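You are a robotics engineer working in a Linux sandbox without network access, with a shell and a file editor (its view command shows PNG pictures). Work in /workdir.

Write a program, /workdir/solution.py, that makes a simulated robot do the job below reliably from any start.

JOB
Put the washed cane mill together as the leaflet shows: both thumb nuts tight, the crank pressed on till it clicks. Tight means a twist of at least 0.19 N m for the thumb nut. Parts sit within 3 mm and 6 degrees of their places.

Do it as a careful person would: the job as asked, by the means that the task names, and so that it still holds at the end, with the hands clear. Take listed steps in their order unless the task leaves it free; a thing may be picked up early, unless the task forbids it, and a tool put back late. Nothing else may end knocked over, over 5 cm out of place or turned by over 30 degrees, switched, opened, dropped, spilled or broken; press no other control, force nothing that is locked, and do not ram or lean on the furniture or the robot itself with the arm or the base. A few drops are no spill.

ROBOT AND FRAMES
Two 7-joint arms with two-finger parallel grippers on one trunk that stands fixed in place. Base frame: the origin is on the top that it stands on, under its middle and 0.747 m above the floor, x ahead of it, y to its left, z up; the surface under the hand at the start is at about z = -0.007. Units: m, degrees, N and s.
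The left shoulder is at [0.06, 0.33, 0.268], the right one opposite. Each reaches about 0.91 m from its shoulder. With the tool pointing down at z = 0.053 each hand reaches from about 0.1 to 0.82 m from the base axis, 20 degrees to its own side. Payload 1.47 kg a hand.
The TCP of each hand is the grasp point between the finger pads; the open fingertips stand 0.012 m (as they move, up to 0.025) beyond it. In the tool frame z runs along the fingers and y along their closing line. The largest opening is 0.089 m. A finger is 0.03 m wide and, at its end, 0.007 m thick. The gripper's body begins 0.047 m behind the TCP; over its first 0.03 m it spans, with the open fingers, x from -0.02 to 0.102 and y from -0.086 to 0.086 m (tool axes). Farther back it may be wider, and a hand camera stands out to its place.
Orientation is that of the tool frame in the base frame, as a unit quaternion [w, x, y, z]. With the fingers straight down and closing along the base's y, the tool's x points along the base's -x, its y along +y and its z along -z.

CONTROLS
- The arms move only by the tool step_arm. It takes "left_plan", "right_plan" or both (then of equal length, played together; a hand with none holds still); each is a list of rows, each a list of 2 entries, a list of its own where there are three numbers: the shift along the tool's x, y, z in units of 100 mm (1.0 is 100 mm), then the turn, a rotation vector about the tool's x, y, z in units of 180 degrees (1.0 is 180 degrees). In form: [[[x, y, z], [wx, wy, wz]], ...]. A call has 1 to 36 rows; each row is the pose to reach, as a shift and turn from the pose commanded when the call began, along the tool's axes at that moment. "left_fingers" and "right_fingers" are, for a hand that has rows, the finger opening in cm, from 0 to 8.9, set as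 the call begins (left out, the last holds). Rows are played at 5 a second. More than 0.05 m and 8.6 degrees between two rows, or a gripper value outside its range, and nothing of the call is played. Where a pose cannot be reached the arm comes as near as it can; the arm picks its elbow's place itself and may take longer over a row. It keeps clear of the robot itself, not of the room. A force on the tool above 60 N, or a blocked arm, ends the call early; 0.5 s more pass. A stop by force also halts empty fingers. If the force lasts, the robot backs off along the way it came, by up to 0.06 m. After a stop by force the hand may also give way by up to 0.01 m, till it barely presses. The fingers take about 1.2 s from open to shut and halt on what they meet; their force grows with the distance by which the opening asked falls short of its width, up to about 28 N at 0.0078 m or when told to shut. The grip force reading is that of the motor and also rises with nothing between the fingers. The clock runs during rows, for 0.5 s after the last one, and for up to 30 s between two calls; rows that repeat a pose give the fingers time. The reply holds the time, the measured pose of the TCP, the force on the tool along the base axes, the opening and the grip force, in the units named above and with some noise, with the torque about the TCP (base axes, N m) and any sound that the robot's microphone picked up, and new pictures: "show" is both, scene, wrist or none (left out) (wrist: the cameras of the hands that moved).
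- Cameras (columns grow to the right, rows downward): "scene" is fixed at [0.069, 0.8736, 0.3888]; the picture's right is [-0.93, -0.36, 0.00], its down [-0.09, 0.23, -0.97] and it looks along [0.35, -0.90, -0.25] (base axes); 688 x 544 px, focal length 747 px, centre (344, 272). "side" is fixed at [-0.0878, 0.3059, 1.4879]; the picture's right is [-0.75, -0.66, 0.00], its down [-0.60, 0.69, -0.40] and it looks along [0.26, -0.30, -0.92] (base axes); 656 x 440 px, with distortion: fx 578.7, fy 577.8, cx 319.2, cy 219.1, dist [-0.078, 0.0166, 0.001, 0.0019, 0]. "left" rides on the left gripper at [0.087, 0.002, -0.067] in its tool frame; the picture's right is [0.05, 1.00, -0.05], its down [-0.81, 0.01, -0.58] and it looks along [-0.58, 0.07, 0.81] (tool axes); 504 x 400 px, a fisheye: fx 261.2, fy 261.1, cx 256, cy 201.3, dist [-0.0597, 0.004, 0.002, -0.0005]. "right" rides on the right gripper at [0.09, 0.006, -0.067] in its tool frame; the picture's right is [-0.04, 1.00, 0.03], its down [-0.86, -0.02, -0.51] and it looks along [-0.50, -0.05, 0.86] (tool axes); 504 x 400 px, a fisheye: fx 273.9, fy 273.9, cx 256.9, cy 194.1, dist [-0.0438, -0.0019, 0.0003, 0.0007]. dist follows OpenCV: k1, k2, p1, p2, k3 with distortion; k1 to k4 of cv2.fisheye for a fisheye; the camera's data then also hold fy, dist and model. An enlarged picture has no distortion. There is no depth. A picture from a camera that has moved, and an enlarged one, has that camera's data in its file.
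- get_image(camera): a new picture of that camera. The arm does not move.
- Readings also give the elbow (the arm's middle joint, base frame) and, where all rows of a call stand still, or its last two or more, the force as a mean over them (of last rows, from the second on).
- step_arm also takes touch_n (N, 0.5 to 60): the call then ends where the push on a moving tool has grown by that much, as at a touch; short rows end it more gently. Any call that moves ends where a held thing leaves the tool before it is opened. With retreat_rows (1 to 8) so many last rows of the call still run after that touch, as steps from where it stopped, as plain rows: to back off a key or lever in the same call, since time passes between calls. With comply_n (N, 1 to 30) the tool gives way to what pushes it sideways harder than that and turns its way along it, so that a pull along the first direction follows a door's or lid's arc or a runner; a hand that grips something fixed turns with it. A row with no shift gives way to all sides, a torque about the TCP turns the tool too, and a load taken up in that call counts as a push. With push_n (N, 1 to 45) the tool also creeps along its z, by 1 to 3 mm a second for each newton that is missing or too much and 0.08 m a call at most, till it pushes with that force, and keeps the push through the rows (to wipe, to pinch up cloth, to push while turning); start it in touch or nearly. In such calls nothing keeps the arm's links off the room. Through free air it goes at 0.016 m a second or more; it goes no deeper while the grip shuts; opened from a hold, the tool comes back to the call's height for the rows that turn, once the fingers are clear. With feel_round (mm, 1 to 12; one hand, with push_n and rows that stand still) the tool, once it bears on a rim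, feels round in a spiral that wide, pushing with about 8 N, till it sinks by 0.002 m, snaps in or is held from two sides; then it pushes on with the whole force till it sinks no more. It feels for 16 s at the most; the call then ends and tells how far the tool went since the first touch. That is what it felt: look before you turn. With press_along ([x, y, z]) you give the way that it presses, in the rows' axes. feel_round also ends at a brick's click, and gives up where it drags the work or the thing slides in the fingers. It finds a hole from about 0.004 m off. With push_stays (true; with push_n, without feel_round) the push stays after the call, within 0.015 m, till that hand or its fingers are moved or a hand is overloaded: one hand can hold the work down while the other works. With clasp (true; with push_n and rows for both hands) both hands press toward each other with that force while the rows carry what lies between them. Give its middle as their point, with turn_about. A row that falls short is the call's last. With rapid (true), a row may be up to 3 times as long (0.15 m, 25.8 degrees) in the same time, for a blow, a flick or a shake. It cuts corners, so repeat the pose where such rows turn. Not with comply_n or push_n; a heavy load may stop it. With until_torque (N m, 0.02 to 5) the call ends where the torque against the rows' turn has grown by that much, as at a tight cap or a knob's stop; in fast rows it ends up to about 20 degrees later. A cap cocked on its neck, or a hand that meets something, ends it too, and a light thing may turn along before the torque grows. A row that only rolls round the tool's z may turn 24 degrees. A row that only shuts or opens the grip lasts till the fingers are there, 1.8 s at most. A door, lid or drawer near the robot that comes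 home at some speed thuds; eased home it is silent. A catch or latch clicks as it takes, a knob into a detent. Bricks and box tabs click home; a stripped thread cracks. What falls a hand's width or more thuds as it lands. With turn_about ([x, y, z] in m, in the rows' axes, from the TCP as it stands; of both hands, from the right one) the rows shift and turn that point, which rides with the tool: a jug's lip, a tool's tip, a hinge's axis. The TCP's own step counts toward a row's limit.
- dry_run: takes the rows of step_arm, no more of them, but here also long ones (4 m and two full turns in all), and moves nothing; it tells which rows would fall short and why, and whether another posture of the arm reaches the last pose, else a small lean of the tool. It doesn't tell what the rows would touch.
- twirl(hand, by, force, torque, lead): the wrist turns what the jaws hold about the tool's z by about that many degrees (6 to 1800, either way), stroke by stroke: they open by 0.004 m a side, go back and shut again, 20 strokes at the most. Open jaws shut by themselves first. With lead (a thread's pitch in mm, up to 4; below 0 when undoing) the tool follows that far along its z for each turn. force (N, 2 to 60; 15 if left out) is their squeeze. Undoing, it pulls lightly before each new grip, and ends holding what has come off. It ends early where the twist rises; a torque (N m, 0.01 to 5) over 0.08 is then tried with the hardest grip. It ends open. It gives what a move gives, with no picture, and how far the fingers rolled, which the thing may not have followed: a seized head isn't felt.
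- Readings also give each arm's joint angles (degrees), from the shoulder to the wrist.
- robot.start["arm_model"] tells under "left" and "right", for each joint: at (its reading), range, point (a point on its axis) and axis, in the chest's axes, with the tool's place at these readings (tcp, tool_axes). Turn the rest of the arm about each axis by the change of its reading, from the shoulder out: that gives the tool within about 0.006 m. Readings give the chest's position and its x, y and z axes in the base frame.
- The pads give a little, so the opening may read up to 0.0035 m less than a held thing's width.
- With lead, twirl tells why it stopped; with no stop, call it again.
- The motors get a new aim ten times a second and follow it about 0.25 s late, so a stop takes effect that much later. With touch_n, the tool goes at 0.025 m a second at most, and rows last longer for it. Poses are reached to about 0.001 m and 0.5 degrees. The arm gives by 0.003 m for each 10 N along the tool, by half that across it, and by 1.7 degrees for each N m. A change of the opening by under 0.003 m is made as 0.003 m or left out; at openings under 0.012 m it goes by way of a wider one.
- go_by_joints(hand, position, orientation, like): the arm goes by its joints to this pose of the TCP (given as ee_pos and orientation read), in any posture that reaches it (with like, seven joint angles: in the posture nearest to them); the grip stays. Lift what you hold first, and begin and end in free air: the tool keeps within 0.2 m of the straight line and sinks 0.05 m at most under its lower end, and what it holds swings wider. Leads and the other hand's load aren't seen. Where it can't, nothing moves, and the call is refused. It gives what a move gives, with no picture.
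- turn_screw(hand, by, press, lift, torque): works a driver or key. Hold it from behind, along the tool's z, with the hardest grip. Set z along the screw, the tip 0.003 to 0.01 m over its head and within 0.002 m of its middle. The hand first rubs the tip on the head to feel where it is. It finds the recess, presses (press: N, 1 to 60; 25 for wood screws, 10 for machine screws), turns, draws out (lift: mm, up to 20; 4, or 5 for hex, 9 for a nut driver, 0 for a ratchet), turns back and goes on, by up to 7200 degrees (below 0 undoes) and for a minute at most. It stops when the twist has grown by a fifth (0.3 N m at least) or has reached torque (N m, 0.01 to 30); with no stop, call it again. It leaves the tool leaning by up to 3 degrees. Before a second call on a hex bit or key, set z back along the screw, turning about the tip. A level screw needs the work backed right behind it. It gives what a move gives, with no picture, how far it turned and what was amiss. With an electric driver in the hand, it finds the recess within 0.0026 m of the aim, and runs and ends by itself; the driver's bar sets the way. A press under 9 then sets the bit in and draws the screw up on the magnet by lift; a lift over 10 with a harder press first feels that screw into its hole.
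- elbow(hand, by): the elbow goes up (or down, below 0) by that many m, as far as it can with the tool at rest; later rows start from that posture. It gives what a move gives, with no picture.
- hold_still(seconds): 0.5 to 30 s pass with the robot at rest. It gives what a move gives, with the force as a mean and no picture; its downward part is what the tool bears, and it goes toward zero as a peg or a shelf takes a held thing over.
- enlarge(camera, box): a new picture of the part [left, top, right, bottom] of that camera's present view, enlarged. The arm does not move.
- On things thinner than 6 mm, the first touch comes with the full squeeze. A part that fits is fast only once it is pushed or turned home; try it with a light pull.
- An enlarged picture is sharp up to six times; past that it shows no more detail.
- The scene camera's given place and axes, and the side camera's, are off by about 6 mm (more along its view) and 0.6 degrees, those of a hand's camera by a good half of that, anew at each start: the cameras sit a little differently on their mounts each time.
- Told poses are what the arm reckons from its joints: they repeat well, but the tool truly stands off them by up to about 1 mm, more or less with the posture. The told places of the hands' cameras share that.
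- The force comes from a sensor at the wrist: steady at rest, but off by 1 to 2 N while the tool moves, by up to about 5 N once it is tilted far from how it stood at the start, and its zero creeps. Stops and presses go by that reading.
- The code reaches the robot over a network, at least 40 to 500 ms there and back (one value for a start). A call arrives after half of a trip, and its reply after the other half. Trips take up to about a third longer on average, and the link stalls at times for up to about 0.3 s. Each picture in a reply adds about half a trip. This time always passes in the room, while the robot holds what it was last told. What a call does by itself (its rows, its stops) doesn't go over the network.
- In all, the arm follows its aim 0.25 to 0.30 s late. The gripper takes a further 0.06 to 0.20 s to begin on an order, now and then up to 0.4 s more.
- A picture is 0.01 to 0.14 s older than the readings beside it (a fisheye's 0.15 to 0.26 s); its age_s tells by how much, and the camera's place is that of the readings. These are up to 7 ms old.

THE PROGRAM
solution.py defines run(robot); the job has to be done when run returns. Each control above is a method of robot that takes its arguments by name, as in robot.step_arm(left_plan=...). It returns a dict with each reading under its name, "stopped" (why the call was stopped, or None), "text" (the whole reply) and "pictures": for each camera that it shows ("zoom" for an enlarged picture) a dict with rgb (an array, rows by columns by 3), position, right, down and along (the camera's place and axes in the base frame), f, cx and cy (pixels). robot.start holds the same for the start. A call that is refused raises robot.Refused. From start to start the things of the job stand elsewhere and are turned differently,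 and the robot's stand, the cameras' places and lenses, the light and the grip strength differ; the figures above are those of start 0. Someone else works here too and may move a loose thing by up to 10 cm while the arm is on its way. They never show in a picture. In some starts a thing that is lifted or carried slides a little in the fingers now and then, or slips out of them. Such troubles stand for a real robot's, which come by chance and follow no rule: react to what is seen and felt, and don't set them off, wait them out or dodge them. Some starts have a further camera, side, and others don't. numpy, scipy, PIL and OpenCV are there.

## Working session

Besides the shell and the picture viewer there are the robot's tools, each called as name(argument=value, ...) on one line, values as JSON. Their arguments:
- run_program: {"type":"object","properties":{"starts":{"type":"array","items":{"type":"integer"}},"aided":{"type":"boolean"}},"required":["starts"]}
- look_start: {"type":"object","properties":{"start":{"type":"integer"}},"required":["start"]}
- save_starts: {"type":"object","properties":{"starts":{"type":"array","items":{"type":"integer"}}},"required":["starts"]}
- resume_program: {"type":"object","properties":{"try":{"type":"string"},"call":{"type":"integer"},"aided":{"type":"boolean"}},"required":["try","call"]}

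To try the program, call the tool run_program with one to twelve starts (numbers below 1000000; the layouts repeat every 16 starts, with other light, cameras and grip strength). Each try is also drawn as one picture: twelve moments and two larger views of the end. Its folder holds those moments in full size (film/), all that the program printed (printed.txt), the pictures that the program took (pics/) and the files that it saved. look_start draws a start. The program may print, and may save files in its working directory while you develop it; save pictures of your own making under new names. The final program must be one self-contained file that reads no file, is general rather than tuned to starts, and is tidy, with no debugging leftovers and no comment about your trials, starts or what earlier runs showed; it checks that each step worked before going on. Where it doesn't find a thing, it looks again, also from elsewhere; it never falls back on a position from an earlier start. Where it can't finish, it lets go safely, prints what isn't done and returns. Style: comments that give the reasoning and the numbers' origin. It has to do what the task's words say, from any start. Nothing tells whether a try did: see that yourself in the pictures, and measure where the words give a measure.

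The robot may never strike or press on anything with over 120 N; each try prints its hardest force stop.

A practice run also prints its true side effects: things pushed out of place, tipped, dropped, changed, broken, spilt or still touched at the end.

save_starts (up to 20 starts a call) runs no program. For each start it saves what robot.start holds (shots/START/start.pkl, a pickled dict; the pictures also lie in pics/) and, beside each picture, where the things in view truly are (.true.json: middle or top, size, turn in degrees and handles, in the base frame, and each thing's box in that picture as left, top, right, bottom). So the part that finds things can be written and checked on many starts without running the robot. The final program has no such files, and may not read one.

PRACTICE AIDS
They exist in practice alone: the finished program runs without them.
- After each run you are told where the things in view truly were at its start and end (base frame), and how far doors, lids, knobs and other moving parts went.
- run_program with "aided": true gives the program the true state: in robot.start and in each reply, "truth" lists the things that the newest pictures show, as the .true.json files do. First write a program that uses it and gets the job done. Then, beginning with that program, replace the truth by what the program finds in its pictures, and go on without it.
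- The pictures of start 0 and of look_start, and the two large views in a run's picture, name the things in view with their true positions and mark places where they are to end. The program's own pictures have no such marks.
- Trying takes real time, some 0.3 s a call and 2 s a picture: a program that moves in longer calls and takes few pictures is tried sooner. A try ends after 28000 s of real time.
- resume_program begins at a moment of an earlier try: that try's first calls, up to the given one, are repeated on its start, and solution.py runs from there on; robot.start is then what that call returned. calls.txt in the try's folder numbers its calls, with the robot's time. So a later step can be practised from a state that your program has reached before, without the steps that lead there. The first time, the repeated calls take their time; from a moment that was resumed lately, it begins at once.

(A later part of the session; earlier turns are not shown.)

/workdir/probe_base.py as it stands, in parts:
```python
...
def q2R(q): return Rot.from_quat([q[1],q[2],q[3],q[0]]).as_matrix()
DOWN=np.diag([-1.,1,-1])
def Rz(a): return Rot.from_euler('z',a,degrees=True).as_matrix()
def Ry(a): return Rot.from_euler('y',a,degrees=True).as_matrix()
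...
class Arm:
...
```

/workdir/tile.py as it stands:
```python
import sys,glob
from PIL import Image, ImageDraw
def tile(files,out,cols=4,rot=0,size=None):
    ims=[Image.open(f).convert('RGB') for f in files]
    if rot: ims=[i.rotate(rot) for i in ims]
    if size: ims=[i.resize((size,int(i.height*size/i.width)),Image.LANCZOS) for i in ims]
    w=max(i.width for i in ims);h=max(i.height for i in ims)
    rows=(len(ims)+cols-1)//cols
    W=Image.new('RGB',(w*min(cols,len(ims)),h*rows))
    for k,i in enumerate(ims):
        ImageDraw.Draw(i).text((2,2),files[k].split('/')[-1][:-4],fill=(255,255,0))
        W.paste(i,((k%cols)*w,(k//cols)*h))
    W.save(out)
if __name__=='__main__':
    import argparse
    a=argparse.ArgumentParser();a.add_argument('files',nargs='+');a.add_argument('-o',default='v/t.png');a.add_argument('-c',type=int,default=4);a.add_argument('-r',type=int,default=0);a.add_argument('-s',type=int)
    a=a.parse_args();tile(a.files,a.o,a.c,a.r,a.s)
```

run_program(starts=[0], aided=true)

```text
start 0: the program ran to its end; ended at 43 s after 40 calls; force stops 0; side effects: none; picture: runs/005_start0/film.png
truly, at the start (base frame, m): short-axle roller middle [0.48, -0.138, 0.051], turned -14.0 degrees; long-axle roller middle [0.346, 0.36, 0.063], turned -150.0 degrees; short-axle roller middle [0.139, -0.002, 0.051], turned -66.0 degrees; flanged bush middle [0.22, -0.025, 0.003], turned -8.0 degrees; flanged bush middle [0.244, -0.084, 0.003], turned -116.0 degrees; flanged bush middle [0.543, -0.065, 0.003], turned 47.0 degrees; flanged bush middle [0.424, -0.05, 0.003], turned -96.0 degrees; flanged bush middle [0.48, 0.319, 0.003], turned 169.0 degrees; flanged bush middle [0.585, 0.104, 0.003], turned 61.0 degrees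; mill top plate middle [0.201, -0.431, 0.014], turned -91.0 degrees; feed plate middle [0.333, -0.521, 0.035], turned -94.0 degrees; juice chute middle [0.407, -0.664, 0.002], turned -176.0 degrees; tasting cup middle [0.444, -0.415, 0.008], turned -5.0 degrees; juice strainer middle [0.276, -0.66, 0.002], turned -48.0 degrees; thumb nut middle [0.351, -0.389, 0.006], turned -127.0 degrees; thumb nut middle [0.429, -0.552, 0.001], turned -20.0 degrees
truly, at the end (base frame, m): short-axle roller middle [0.48, -0.138, 0.051], turned -14.0 degrees; long-axle roller middle [0.346, 0.36, 0.063], turned -150.0 degrees; short-axle roller middle [0.139, -0.002, 0.051], turned -66.0 degrees; flanged bush middle [0.22, -0.025, 0.003], turned -8.0 degrees; flanged bush middle [0.244, -0.084, 0.003], turned -116.0 degrees; flanged bush middle [0.543, -0.065, 0.003], turned 47.0 degrees; flanged bush middle [0.424, -0.05, 0.003], turned -96.0 degrees; flanged bush middle [0.48, 0.319, 0.003], turned 169.0 degrees; flanged bush middle [0.585, 0.104, 0.003], turned 61.0 degrees; mill top plate middle [0.201, -0.431, 0.014], turned -91.0 degrees; feed plate middle [0.333, -0.521, 0.035], turned -94.0 degrees; juice chute middle [0.407, -0.664, 0.002], turned -176.0 degrees; tasting cup middle [0.444, -0.415, 0.008], turned -5.0 degrees; juice strainer middle [0.276, -0.66, 0.002], turned -48.0 degrees; thumb nut middle [0.351, -0.389, 0.006], turned -127.0 degrees; thumb nut middle [0.429, -0.552, 0.001], turned -20.0 degrees
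left [0.35 0.25 0.33] err [-0.7  0.5  0. ] [0.   0.11 0.  ] None [18.3, -34.9, -2.1, 131.3, -1.2, 83.6, -163.3]
left [0.378 0.35  0.235] err [ 0.6 -0.1  0.9] [-0.12 -0.03 -0.15] None [93.5, -13.5, -92.2, 114.5, -7.7, 100.5, -175.2]
left [0.4  0.22 0.3 ] err [-0.3  0.2  0. ] [-0.06  0.1   0.1 ] None [55.3, -28.1, -30.2, 127.7, -14.0, 77.6, -88.9]
left [0.356 0.188 0.16 ] err [-0.3 -0.1  0.3] [-0.   -0.01  0.08] None [53.0, -5.5, -9.4, 136.7, -28.2, 74.4, -35.9]
left [0.4  0.22 0.3 ] err [0.3 0.3 0.7] [-0.1  -0.06  0.25] None [54.3, -27.8, -29.4, 127.6, -13.6, 77.5, -89.4]
left [0.513 0.094 0.072] err [-0.3 -0.2  0.5] [-0.11  0.12  0.05] None [64.6, 17.6, -40.0, 138.8, -43.7, 0.2, -111.1]
left [0.6   0.094 0.102] err [-0.5  0.1  0.3] [ 0.14  0.09 -0.03] None [16.1, 53.2, 5.5, 57.5, 6.9, 92.6, -163.0]
left [0.35 0.25 0.33] err [0.  0.3 0. ] [-0.11  0.11  0.11] None [13.9, -34.8, 1.1, 131.2, 0.6, 83.7, -165.4]
right [ 0.378 -0.19   0.307] err [ 0.3 -0.  -0. ] [-0.12  0.2   0.21] None [-78.0, -24.1, 80.1, 103.9, 24.5, 111.9, 175.6]
right [ 0.244 -0.19   0.294] err [ 0.4 -0.1 -0.4] [-0.07  0.03 -0.11] None [-37.5, -75.7, 35.5, 142.0, 37.9, 107.8, 162.4]
right [ 0.373 -0.5    0.257] err [ 0.  -0.4 -0. ] [-0.   -0.16  0.24] None [-71.9, 1.8, 50.5, 110.3, -10.1, 97.6, 158.4]
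right [ 0.436 -0.664  0.162] err [-0.1 -0.2  0.1] [-0.08  0.    0.21] None [-67.1, 33.8, 41.4, 89.1, -30.7, 90.7, 158.7]
right [ 0.305 -0.66   0.162] err [-0.2  0.2 -0.3] [-0.08  0.    0.21] None [-85.1, 11.0, 42.7, 117.5, -23.1, 76.8, 146.2]
right [ 0.38  -0.389  0.166] err [-0.1  0.1  0.1] [0.06 0.12 0.13] None [-72.5, -5.2, 62.4, 128.9, 1.7, 78.8, 166.1]
right [ 0.449 -0.3    0.165] err [ 1.  -0.3 -0.2] [0.06 0.12 0.13] None [30.9, 10.9, -30.0, 114.6, 7.4, 81.5, 175.5]
right [ 0.362 -0.521  0.195] err [ 0.6 -0.1 -0.1] [0.06 0.12 0.13] None [15.9, -0.2, -42.1, 121.6, -9.4, 82.4, 155.1]
right [ 0.3 -0.5  0.3] err [ 0.1  0.1 -0.4] [-0.06 -0.1   0.  ] None [-89.3, -49.6, 36.5, 135.8, 27.0, 87.8, 175.2]
right [ 0.34  -0.523  0.15 ] err [-8.   3.  28.7] [-0.9   4.66 -5.04] None [-117.6, -115.7, 59.6, 151.6, 77.2, 106.8, 175.6]
```

```bash
cd /workdir; python3 tile.py -r 180 -o v/a.png $(ls runs/005_start0/pics/*zoom.png | head -12); python3 tile.py -r 180 -o v/b.png $(ls runs/005_start0/pics/*zoom.png | tail -n +13)
```

```text
(no output)
```

View /workdir/v/a.png

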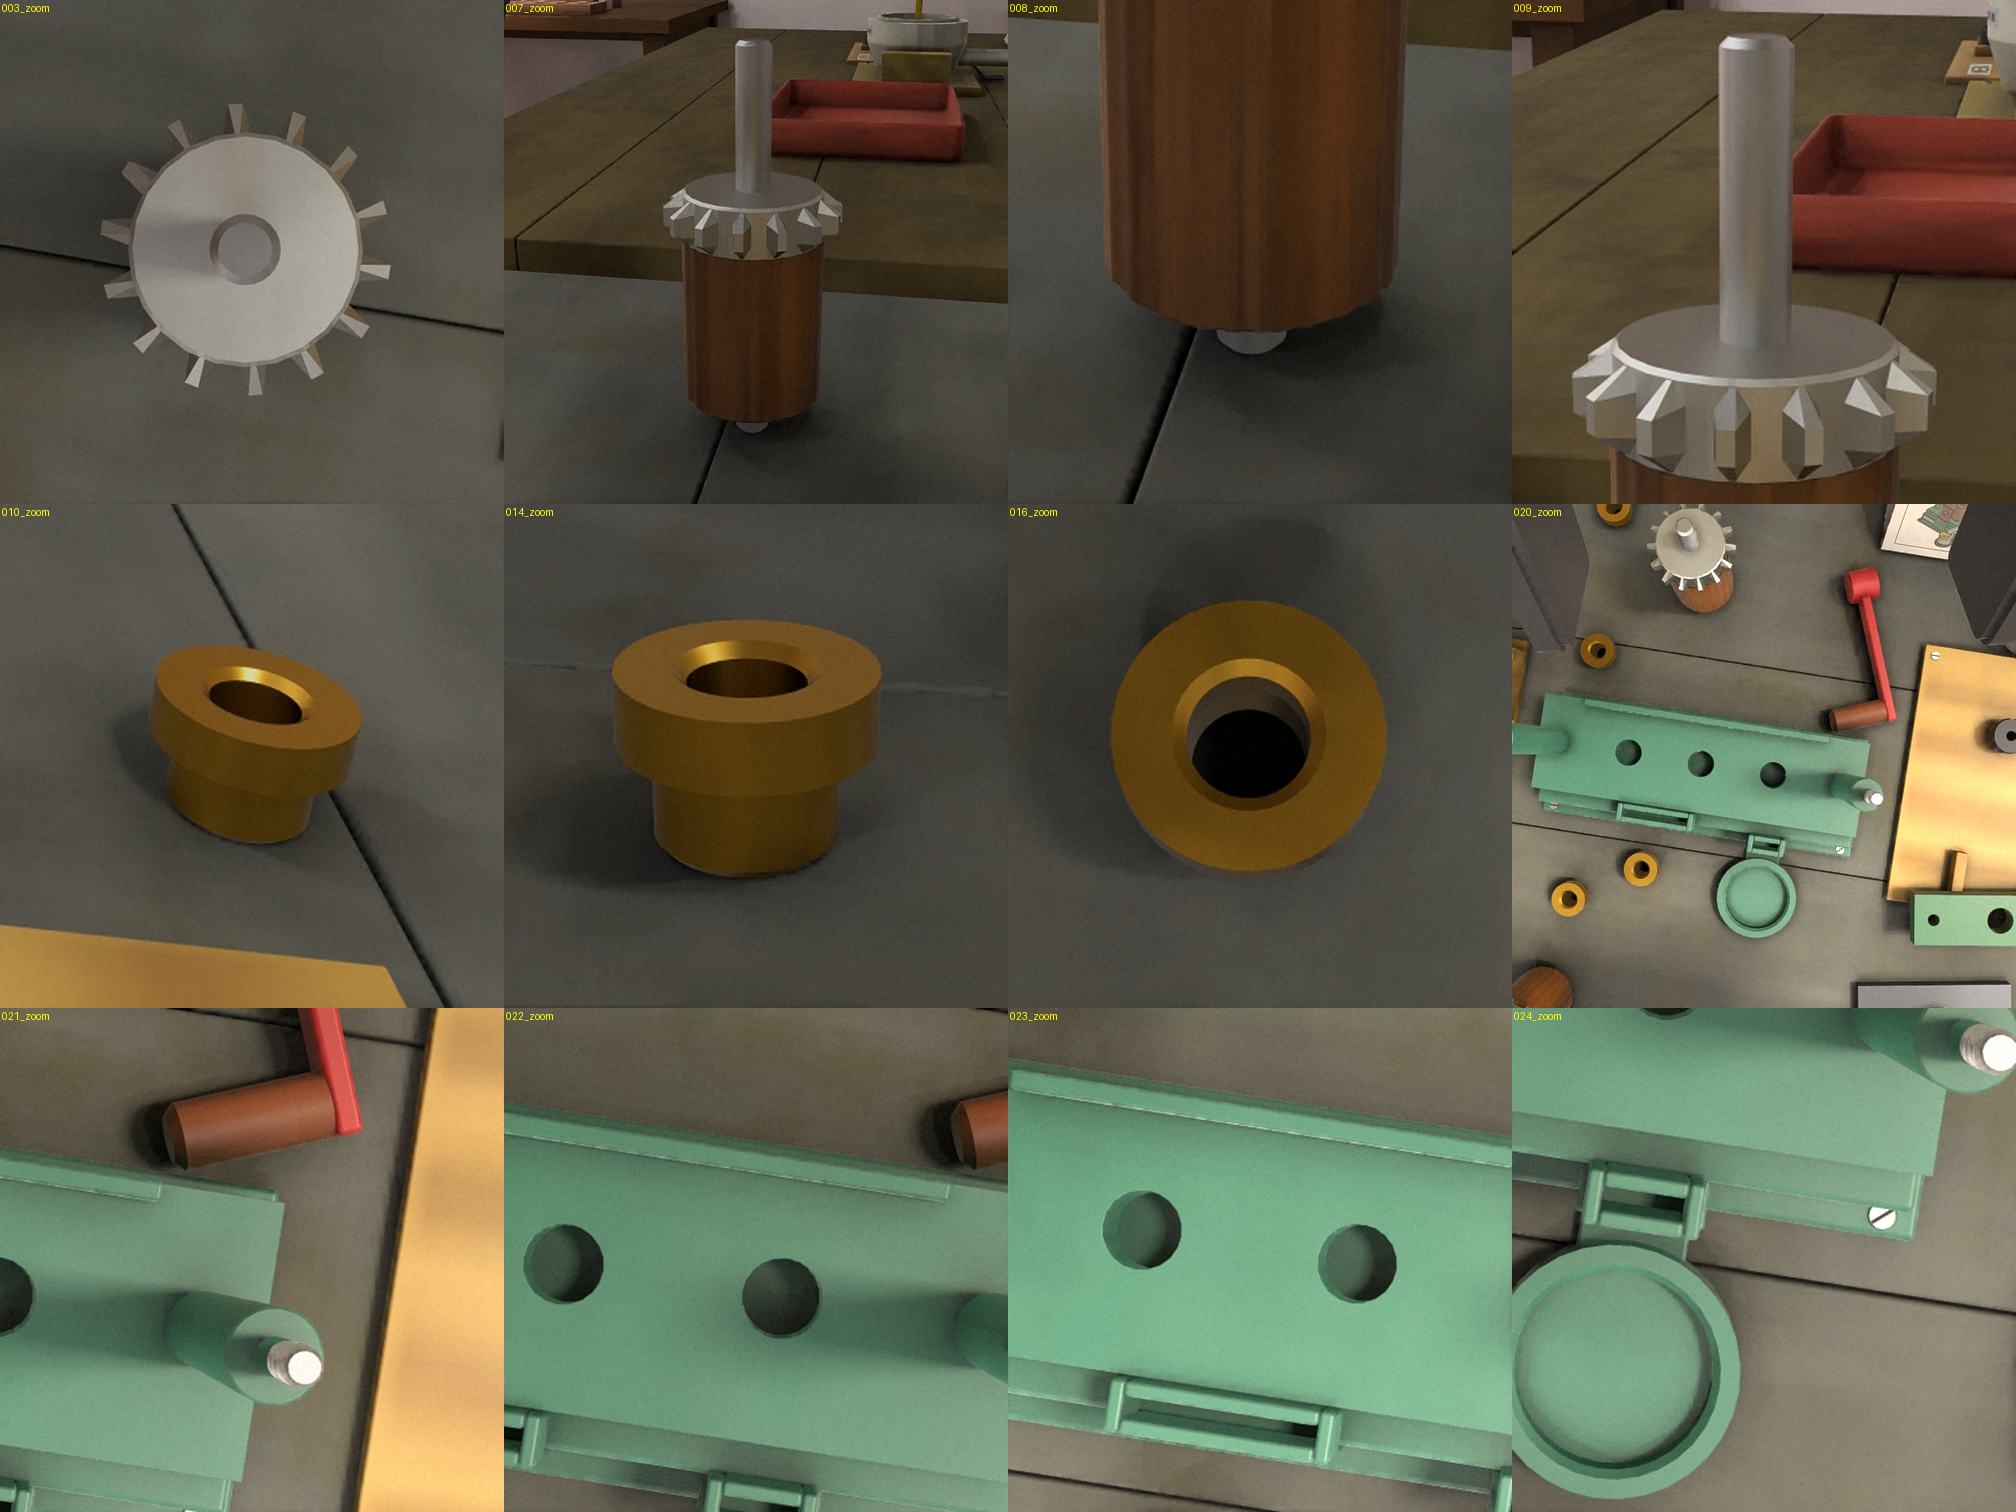

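View /workdir/v/b.png

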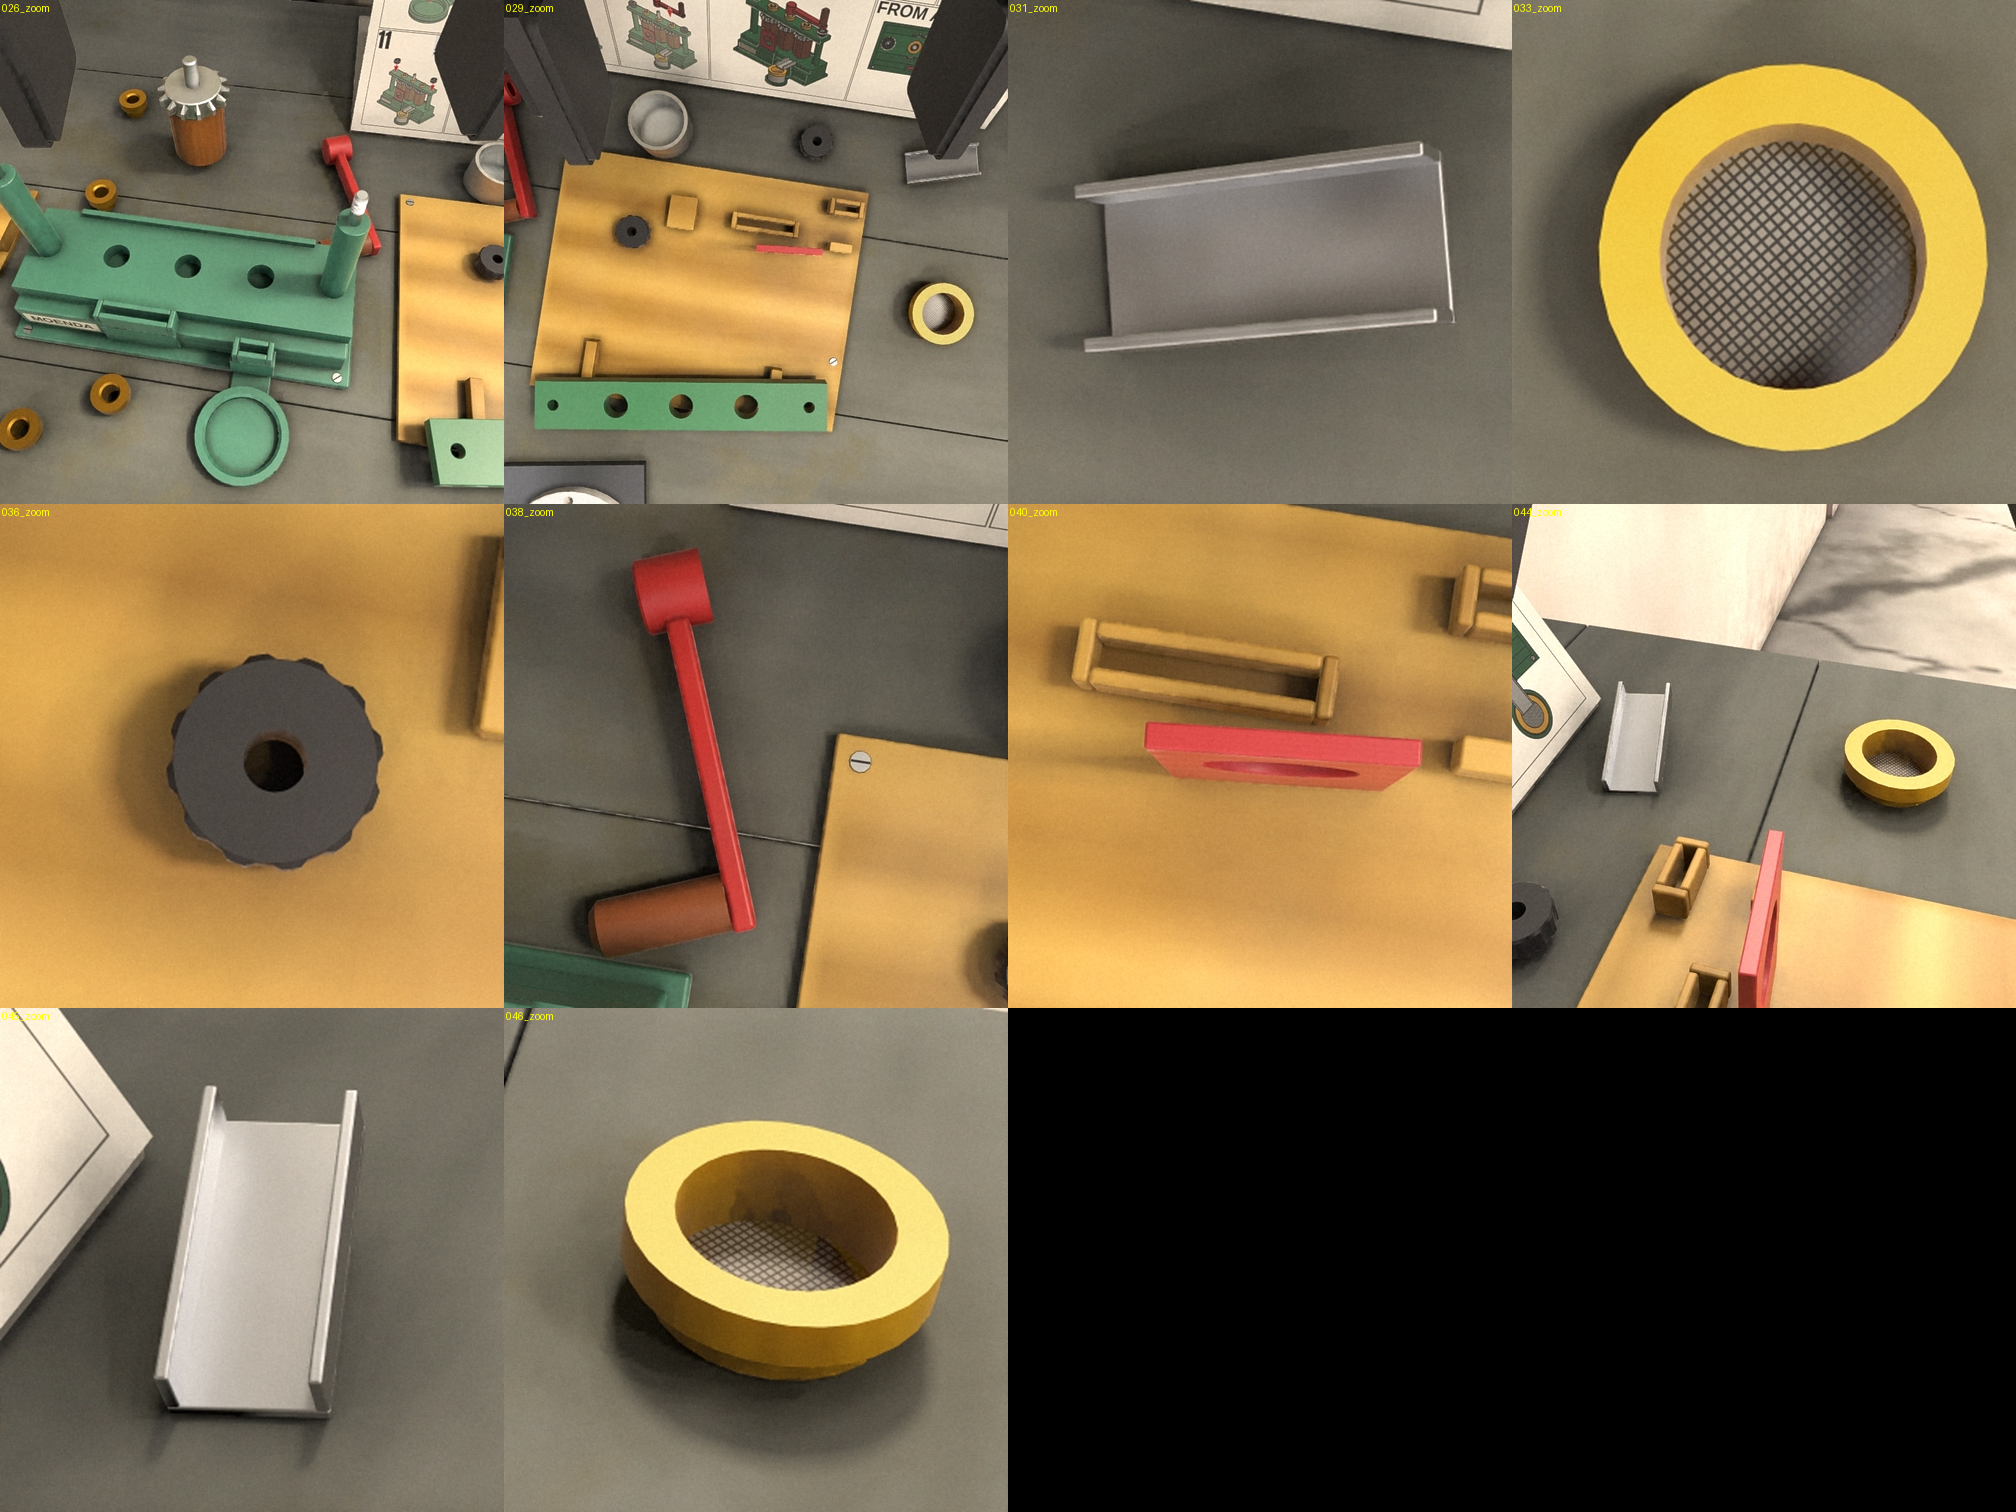

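```bash
mkdir -p /workdir/src; cd /workdir
cat > survey_probe.py <<'EOF'
import os
def run(robot):
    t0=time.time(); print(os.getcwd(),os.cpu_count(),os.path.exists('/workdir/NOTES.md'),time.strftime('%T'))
    A={h:Arm(robot,h) for h in('left','right')}
    import builtins
    def via(a,p,R,yaw0,yaw1):
        pass
    def quiet_go(a,p,R):
        # joint move
        q=Rot.from_matrix(R).as_quat()
        sh=np.array([0.06,0.33 if a.h=='left' else -0.33])
        az=np.degrees(np.arctan2(p[1]-sh[1],p[0]-sh[0]))
        try:
            a.o=robot.go_by_joints(hand=a.h,position=list(map(float,p)),orientation=[q[3],q[0],q[1],q[2]],like=[-az if a.h=='left' else az,-20,0,110,0,90,0])
            a.p=np.array(p,float);a.R=R
        except robot.Refused as e: print('refused',e)
    Arm.go_=Arm.go
    def go(s,p,R):
        pr=builtins.print; builtins.print=lambda *a:None
        o=s.go_(p,R); builtins.print=pr
        e=np.linalg.norm(np.array(o[s.h+'_ee_pos'])-p)
        if e>0.004 or o['stopped']: print('short',s.h,np.round(p,2),round(e,3),o['stopped'])
        s.p=np.array(o[s.h+'_ee_pos']);s.R=q2R(o[s.h+'_orientation'])
    Arm.go=go
    for h,sg in(('left',1),('right',-1)):
        a=A[h]; a.go([a.p[0],a.p[1],0.42],a.R); quiet_go(a,[0.3,sg*0.55,0.45],Rz(180+sg*30)@DOWN)
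    for h,sg in(('left',1),('right',-1)):
        a=A[h]
        for (x,y,az) in ((0.19,0.65,45),(0.46,0.65,0),(0.46,0.39,0),(0.46,0.13,0),(0.22,0.06,-45),(0.37,0.33,0)):
            Rc=Rz(180+sg*az)@Ry(-(14 if x!=0.37 else 30))@np.array([[0,1,0],[1,0,0],[0,0,-1.]]).T
            R=Rc@a.cR.T; a.go(np.array([x,sg*y,0.46])-R@a.cp,R)
            c=a.c; f=c['f']*0.985
            u=[c['cx']+f*np.radians(t) for t in(-28,2,-2,28)]; v=[c['cy']+f*np.radians(t) for t in(-40,-12,-16,13)]
            for i in(0,2):
                for j in(0,2):
                    robot.enlarge(camera=h,box=[int(u[i]),max(0,int(v[j])),int(u[i+1]),int(v[j+1])])
        a.go(np.array([0.3,sg*0.55,0.45]),Rz(180+sg*30)@DOWN)
    print(time.time()-t0)
EOF
cat probe_base.py survey_probe.py > solution.py
```

```text
(no output)
```

run_program(starts=[27,13,14], aided=true)

```text
start 27: the program ran to its end; ended at 72 s after 66 calls; force stops 0; side effects: none; picture: runs/006_start27/film.png
truly, at the start (base frame, m): short-axle roller middle [0.529, -0.226, 0.058], turned 112.0 degrees; long-axle roller middle [0.366, 0.244, 0.071], turned -142.0 degrees; short-axle roller middle [0.49, 0.146, 0.028], turned -94.0 degrees; flanged bush middle [0.099, 0.076, 0.01], turned -19.0 degrees; flanged bush middle [0.119, -0.238, 0.01], turned 124.0 degrees; flanged bush middle [0.447, -0.088, 0.01], turned -24.0 degrees; flanged bush middle [0.461, 0.031, 0.01], turned -155.0 degrees; flanged bush middle [0.1, 0.003, 0.01], turned 113.0 degrees; flanged bush middle [0.224, -0.042, 0.015], turned -26.0 degrees; mill top plate middle [0.227, -0.506, 0.021], turned -95.0 degrees; feed plate middle [0.357, -0.592, 0.042], turned -94.0 degrees; juice chute middle [0.396, -0.762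, 0.009], turned 22.0 degrees; tasting cup middle [0.063, -0.516, 0.015], turned 145.0 degrees; juice strainer middle [0.289, -0.573, 0.015], turned -9.0 degrees; thumb nut middle [0.366, -0.189, 0.009], turned 162.0 degrees; thumb nut middle [0.438, -0.331, 0.008], turned 165.0 degrees
truly, at the end (base frame, m): short-axle roller middle [0.529, -0.226, 0.058], turned 112.0 degrees; long-axle roller middle [0.366, 0.244, 0.071], turned -142.0 degrees; short-axle roller middle [0.49, 0.146, 0.028], turned -94.0 degrees; flanged bush middle [0.099, 0.076, 0.01], turned -19.0 degrees; flanged bush middle [0.119, -0.238, 0.01], turned 124.0 degrees; flanged bush middle [0.447, -0.088, 0.01], turned -24.0 degrees; flanged bush middle [0.461, 0.031, 0.01], turned -155.0 degrees; flanged bush middle [0.1, 0.003, 0.01], turned 113.0 degrees; flanged bush middle [0.224, -0.042, 0.015], turned -26.0 degrees; mill top plate middle [0.227, -0.506, 0.021], turned -95.0 degrees; feed plate middle [0.357, -0.592, 0.042], turned -94.0 degrees; juice chute middle [0.396, -0.762, 0.009], turned 22.0 degrees; tasting cup middle [0.063, -0.516, 0.015], turned 145.0 degrees; juice strainer middle [0.289, -0.573, 0.015], turned -9.0 degrees; thumb nut middle [0.366, -0.189, 0.009], turned 162.0 degrees; thumb nut middle [0.438, -0.331, 0.008], turned 165.0 degrees
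/workdir/runs/006_start27 2 True 01:12:25
77.42739224433899

start 13: the program ran to its end; ended at 65 s after 66 calls; force stops 0; side effects: none; picture: runs/006_start13/film.png
truly, at the start (base frame, m): short-axle roller middle [0.624, 0.317, 0.053], turned 160.0 degrees; long-axle roller middle [0.164, 0.494, 0.064], turned 104.0 degrees; short-axle roller middle [0.361, 0.594, 0.053], turned 118.0 degrees; flanged bush middle [0.097, 0.164, 0.007], turned 55.0 degrees; flanged bush middle [0.271, 0.265, 0.009], turned 126.0 degrees; flanged bush middle [0.469, 0.157, 0.007], turned 52.0 degrees; flanged bush middle [0.329, 0.336, 0.012], turned -93.0 degrees; flanged bush middle [0.57, 0.513, 0.007], turned -10.0 degrees; flanged bush middle [0.242, 0.199, 0.007], turned 130.0 degrees; mill top plate middle [0.259, -0.222, 0.018], turned -115.0 degrees; feed plate middle [0.433, -0.26, 0.037], turned -105.0 degrees; juice chute middle [0.168, -0.175, 0.006], turned -171.0 degrees; tasting cup middle [0.444, -0.419, 0.012], turned -90.0 degrees; juice strainer middle [0.323, -0.364, 0.009], turned -165.0 degrees; thumb nut middle [0.229, -0.004, 0.005], turned -33.0 degrees; thumb nut middle [0.353, -0.075, 0.007], turned 20.0 degrees
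truly, at the end (base frame, m): short-axle roller middle [0.624, 0.317, 0.053], turned 160.0 degrees; long-axle roller middle [0.164, 0.494, 0.064], turned 104.0 degrees; short-axle roller middle [0.361, 0.594, 0.053], turned 118.0 degrees; flanged bush middle [0.097, 0.164, 0.007], turned 55.0 degrees; flanged bush middle [0.271, 0.265, 0.009], turned 126.0 degrees; flanged bush middle [0.469, 0.157, 0.007], turned 52.0 degrees; flanged bush middle [0.329, 0.336, 0.012], turned -93.0 degrees; flanged bush middle [0.57, 0.513, 0.007], turned -10.0 degrees; flanged bush middle [0.242, 0.199, 0.007], turned 130.0 degrees; mill top plate middle [0.259, -0.222, 0.018], turned -115.0 degrees; feed plate middle [0.433, -0.26, 0.037], turned -105.0 degrees; juice chute middle [0.168, -0.175, 0.006], turned -171.0 degrees; tasting cup middle [0.444, -0.419, 0.012], turned -90.0 degrees; juice strainer middle [0.323, -0.364, 0.009], turned -165.0 degrees; thumb nut middle [0.229, -0.004, 0.005], turned -33.0 degrees; thumb nut middle [0.353, -0.075, 0.007], turned 20.0 degrees
/workdir/runs/006_start13 2 True 01:12:31
71.3163411617279

start 14: the program ran to its end; ended at 45 s after 66 calls; force stops 0; side effects: none; picture: runs/006_start14/film.png
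truly, at the start (base frame, m): short-axle roller middle [0.562, -0.005, 0.058], turned -143.0 degrees; long-axle roller middle [0.429, 0.414, 0.07], turned -45.0 degrees; short-axle roller middle [0.462, 0.205, 0.058], turned -88.0 degrees; flanged bush middle [0.141, 0.149, 0.009], turned -129.0 degrees; flanged bush middle [0.275, -0.053, 0.009], turned -139.0 degrees; flanged bush middle [0.213, 0.054, 0.009], turned -6.0 degrees; flanged bush middle [0.167, 0.312, 0.011], turned -61.0 degrees; flanged bush middle [0.42, -0.281, 0.015], turned -178.0 degrees; flanged bush middle [0.195, 0.174, 0.009], turned -8.0 degrees; mill top plate middle [0.316, -0.353, 0.021], turned -84.0 degrees; feed plate middle [0.476, -0.395, 0.042], turned -83.0 degrees; juice chute middle [0.416, -0.346, 0.015], turned -46.0 degrees; tasting cup middle [0.131, -0.189, 0.015], turned -70.0 degrees; juice strainer middle [0.417, -0.566, 0.009], turned -11.0 degrees; thumb nut middle [0.23, 0.244, 0.013], turned 76.0 degrees; thumb nut middle [0.453, -0.128, 0.008], turned 42.0 degrees
truly, at the end (base frame, m): short-axle roller middle [0.562, -0.005, 0.058], turned -143.0 degrees; long-axle roller middle [0.429, 0.414, 0.07], turned -45.0 degrees; short-axle roller middle [0.462, 0.205, 0.058], turned -88.0 degrees; flanged bush middle [0.141, 0.149, 0.009], turned -129.0 degrees; flanged bush middle [0.275, -0.053, 0.009], turned -139.0 degrees; flanged bush middle [0.213, 0.054, 0.009], turned -6.0 degrees; flanged bush middle [0.167, 0.312, 0.011], turned -61.0 degrees; flanged bush middle [0.42, -0.281, 0.015], turned -178.0 degrees; flanged bush middle [0.195, 0.174, 0.009], turned -8.0 degrees; mill top plate middle [0.316, -0.353, 0.021], turned -84.0 degrees; feed plate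 middle [0.476, -0.395, 0.042], turned -83.0 degrees; juice chute middle [0.416, -0.346, 0.015], turned -46.0 degrees; tasting cup middle [0.131, -0.189, 0.015], turned -70.0 degrees; juice strainer middle [0.417, -0.566, 0.009], turned -11.0 degrees; thumb nut middle [0.23, 0.244, 0.013], turned 76.0 degrees; thumb nut middle [0.453, -0.128, 0.008], turned 42.0 degrees
/workdir/runs/006_start14 2 True 01:12:31
59.88504767417908
```

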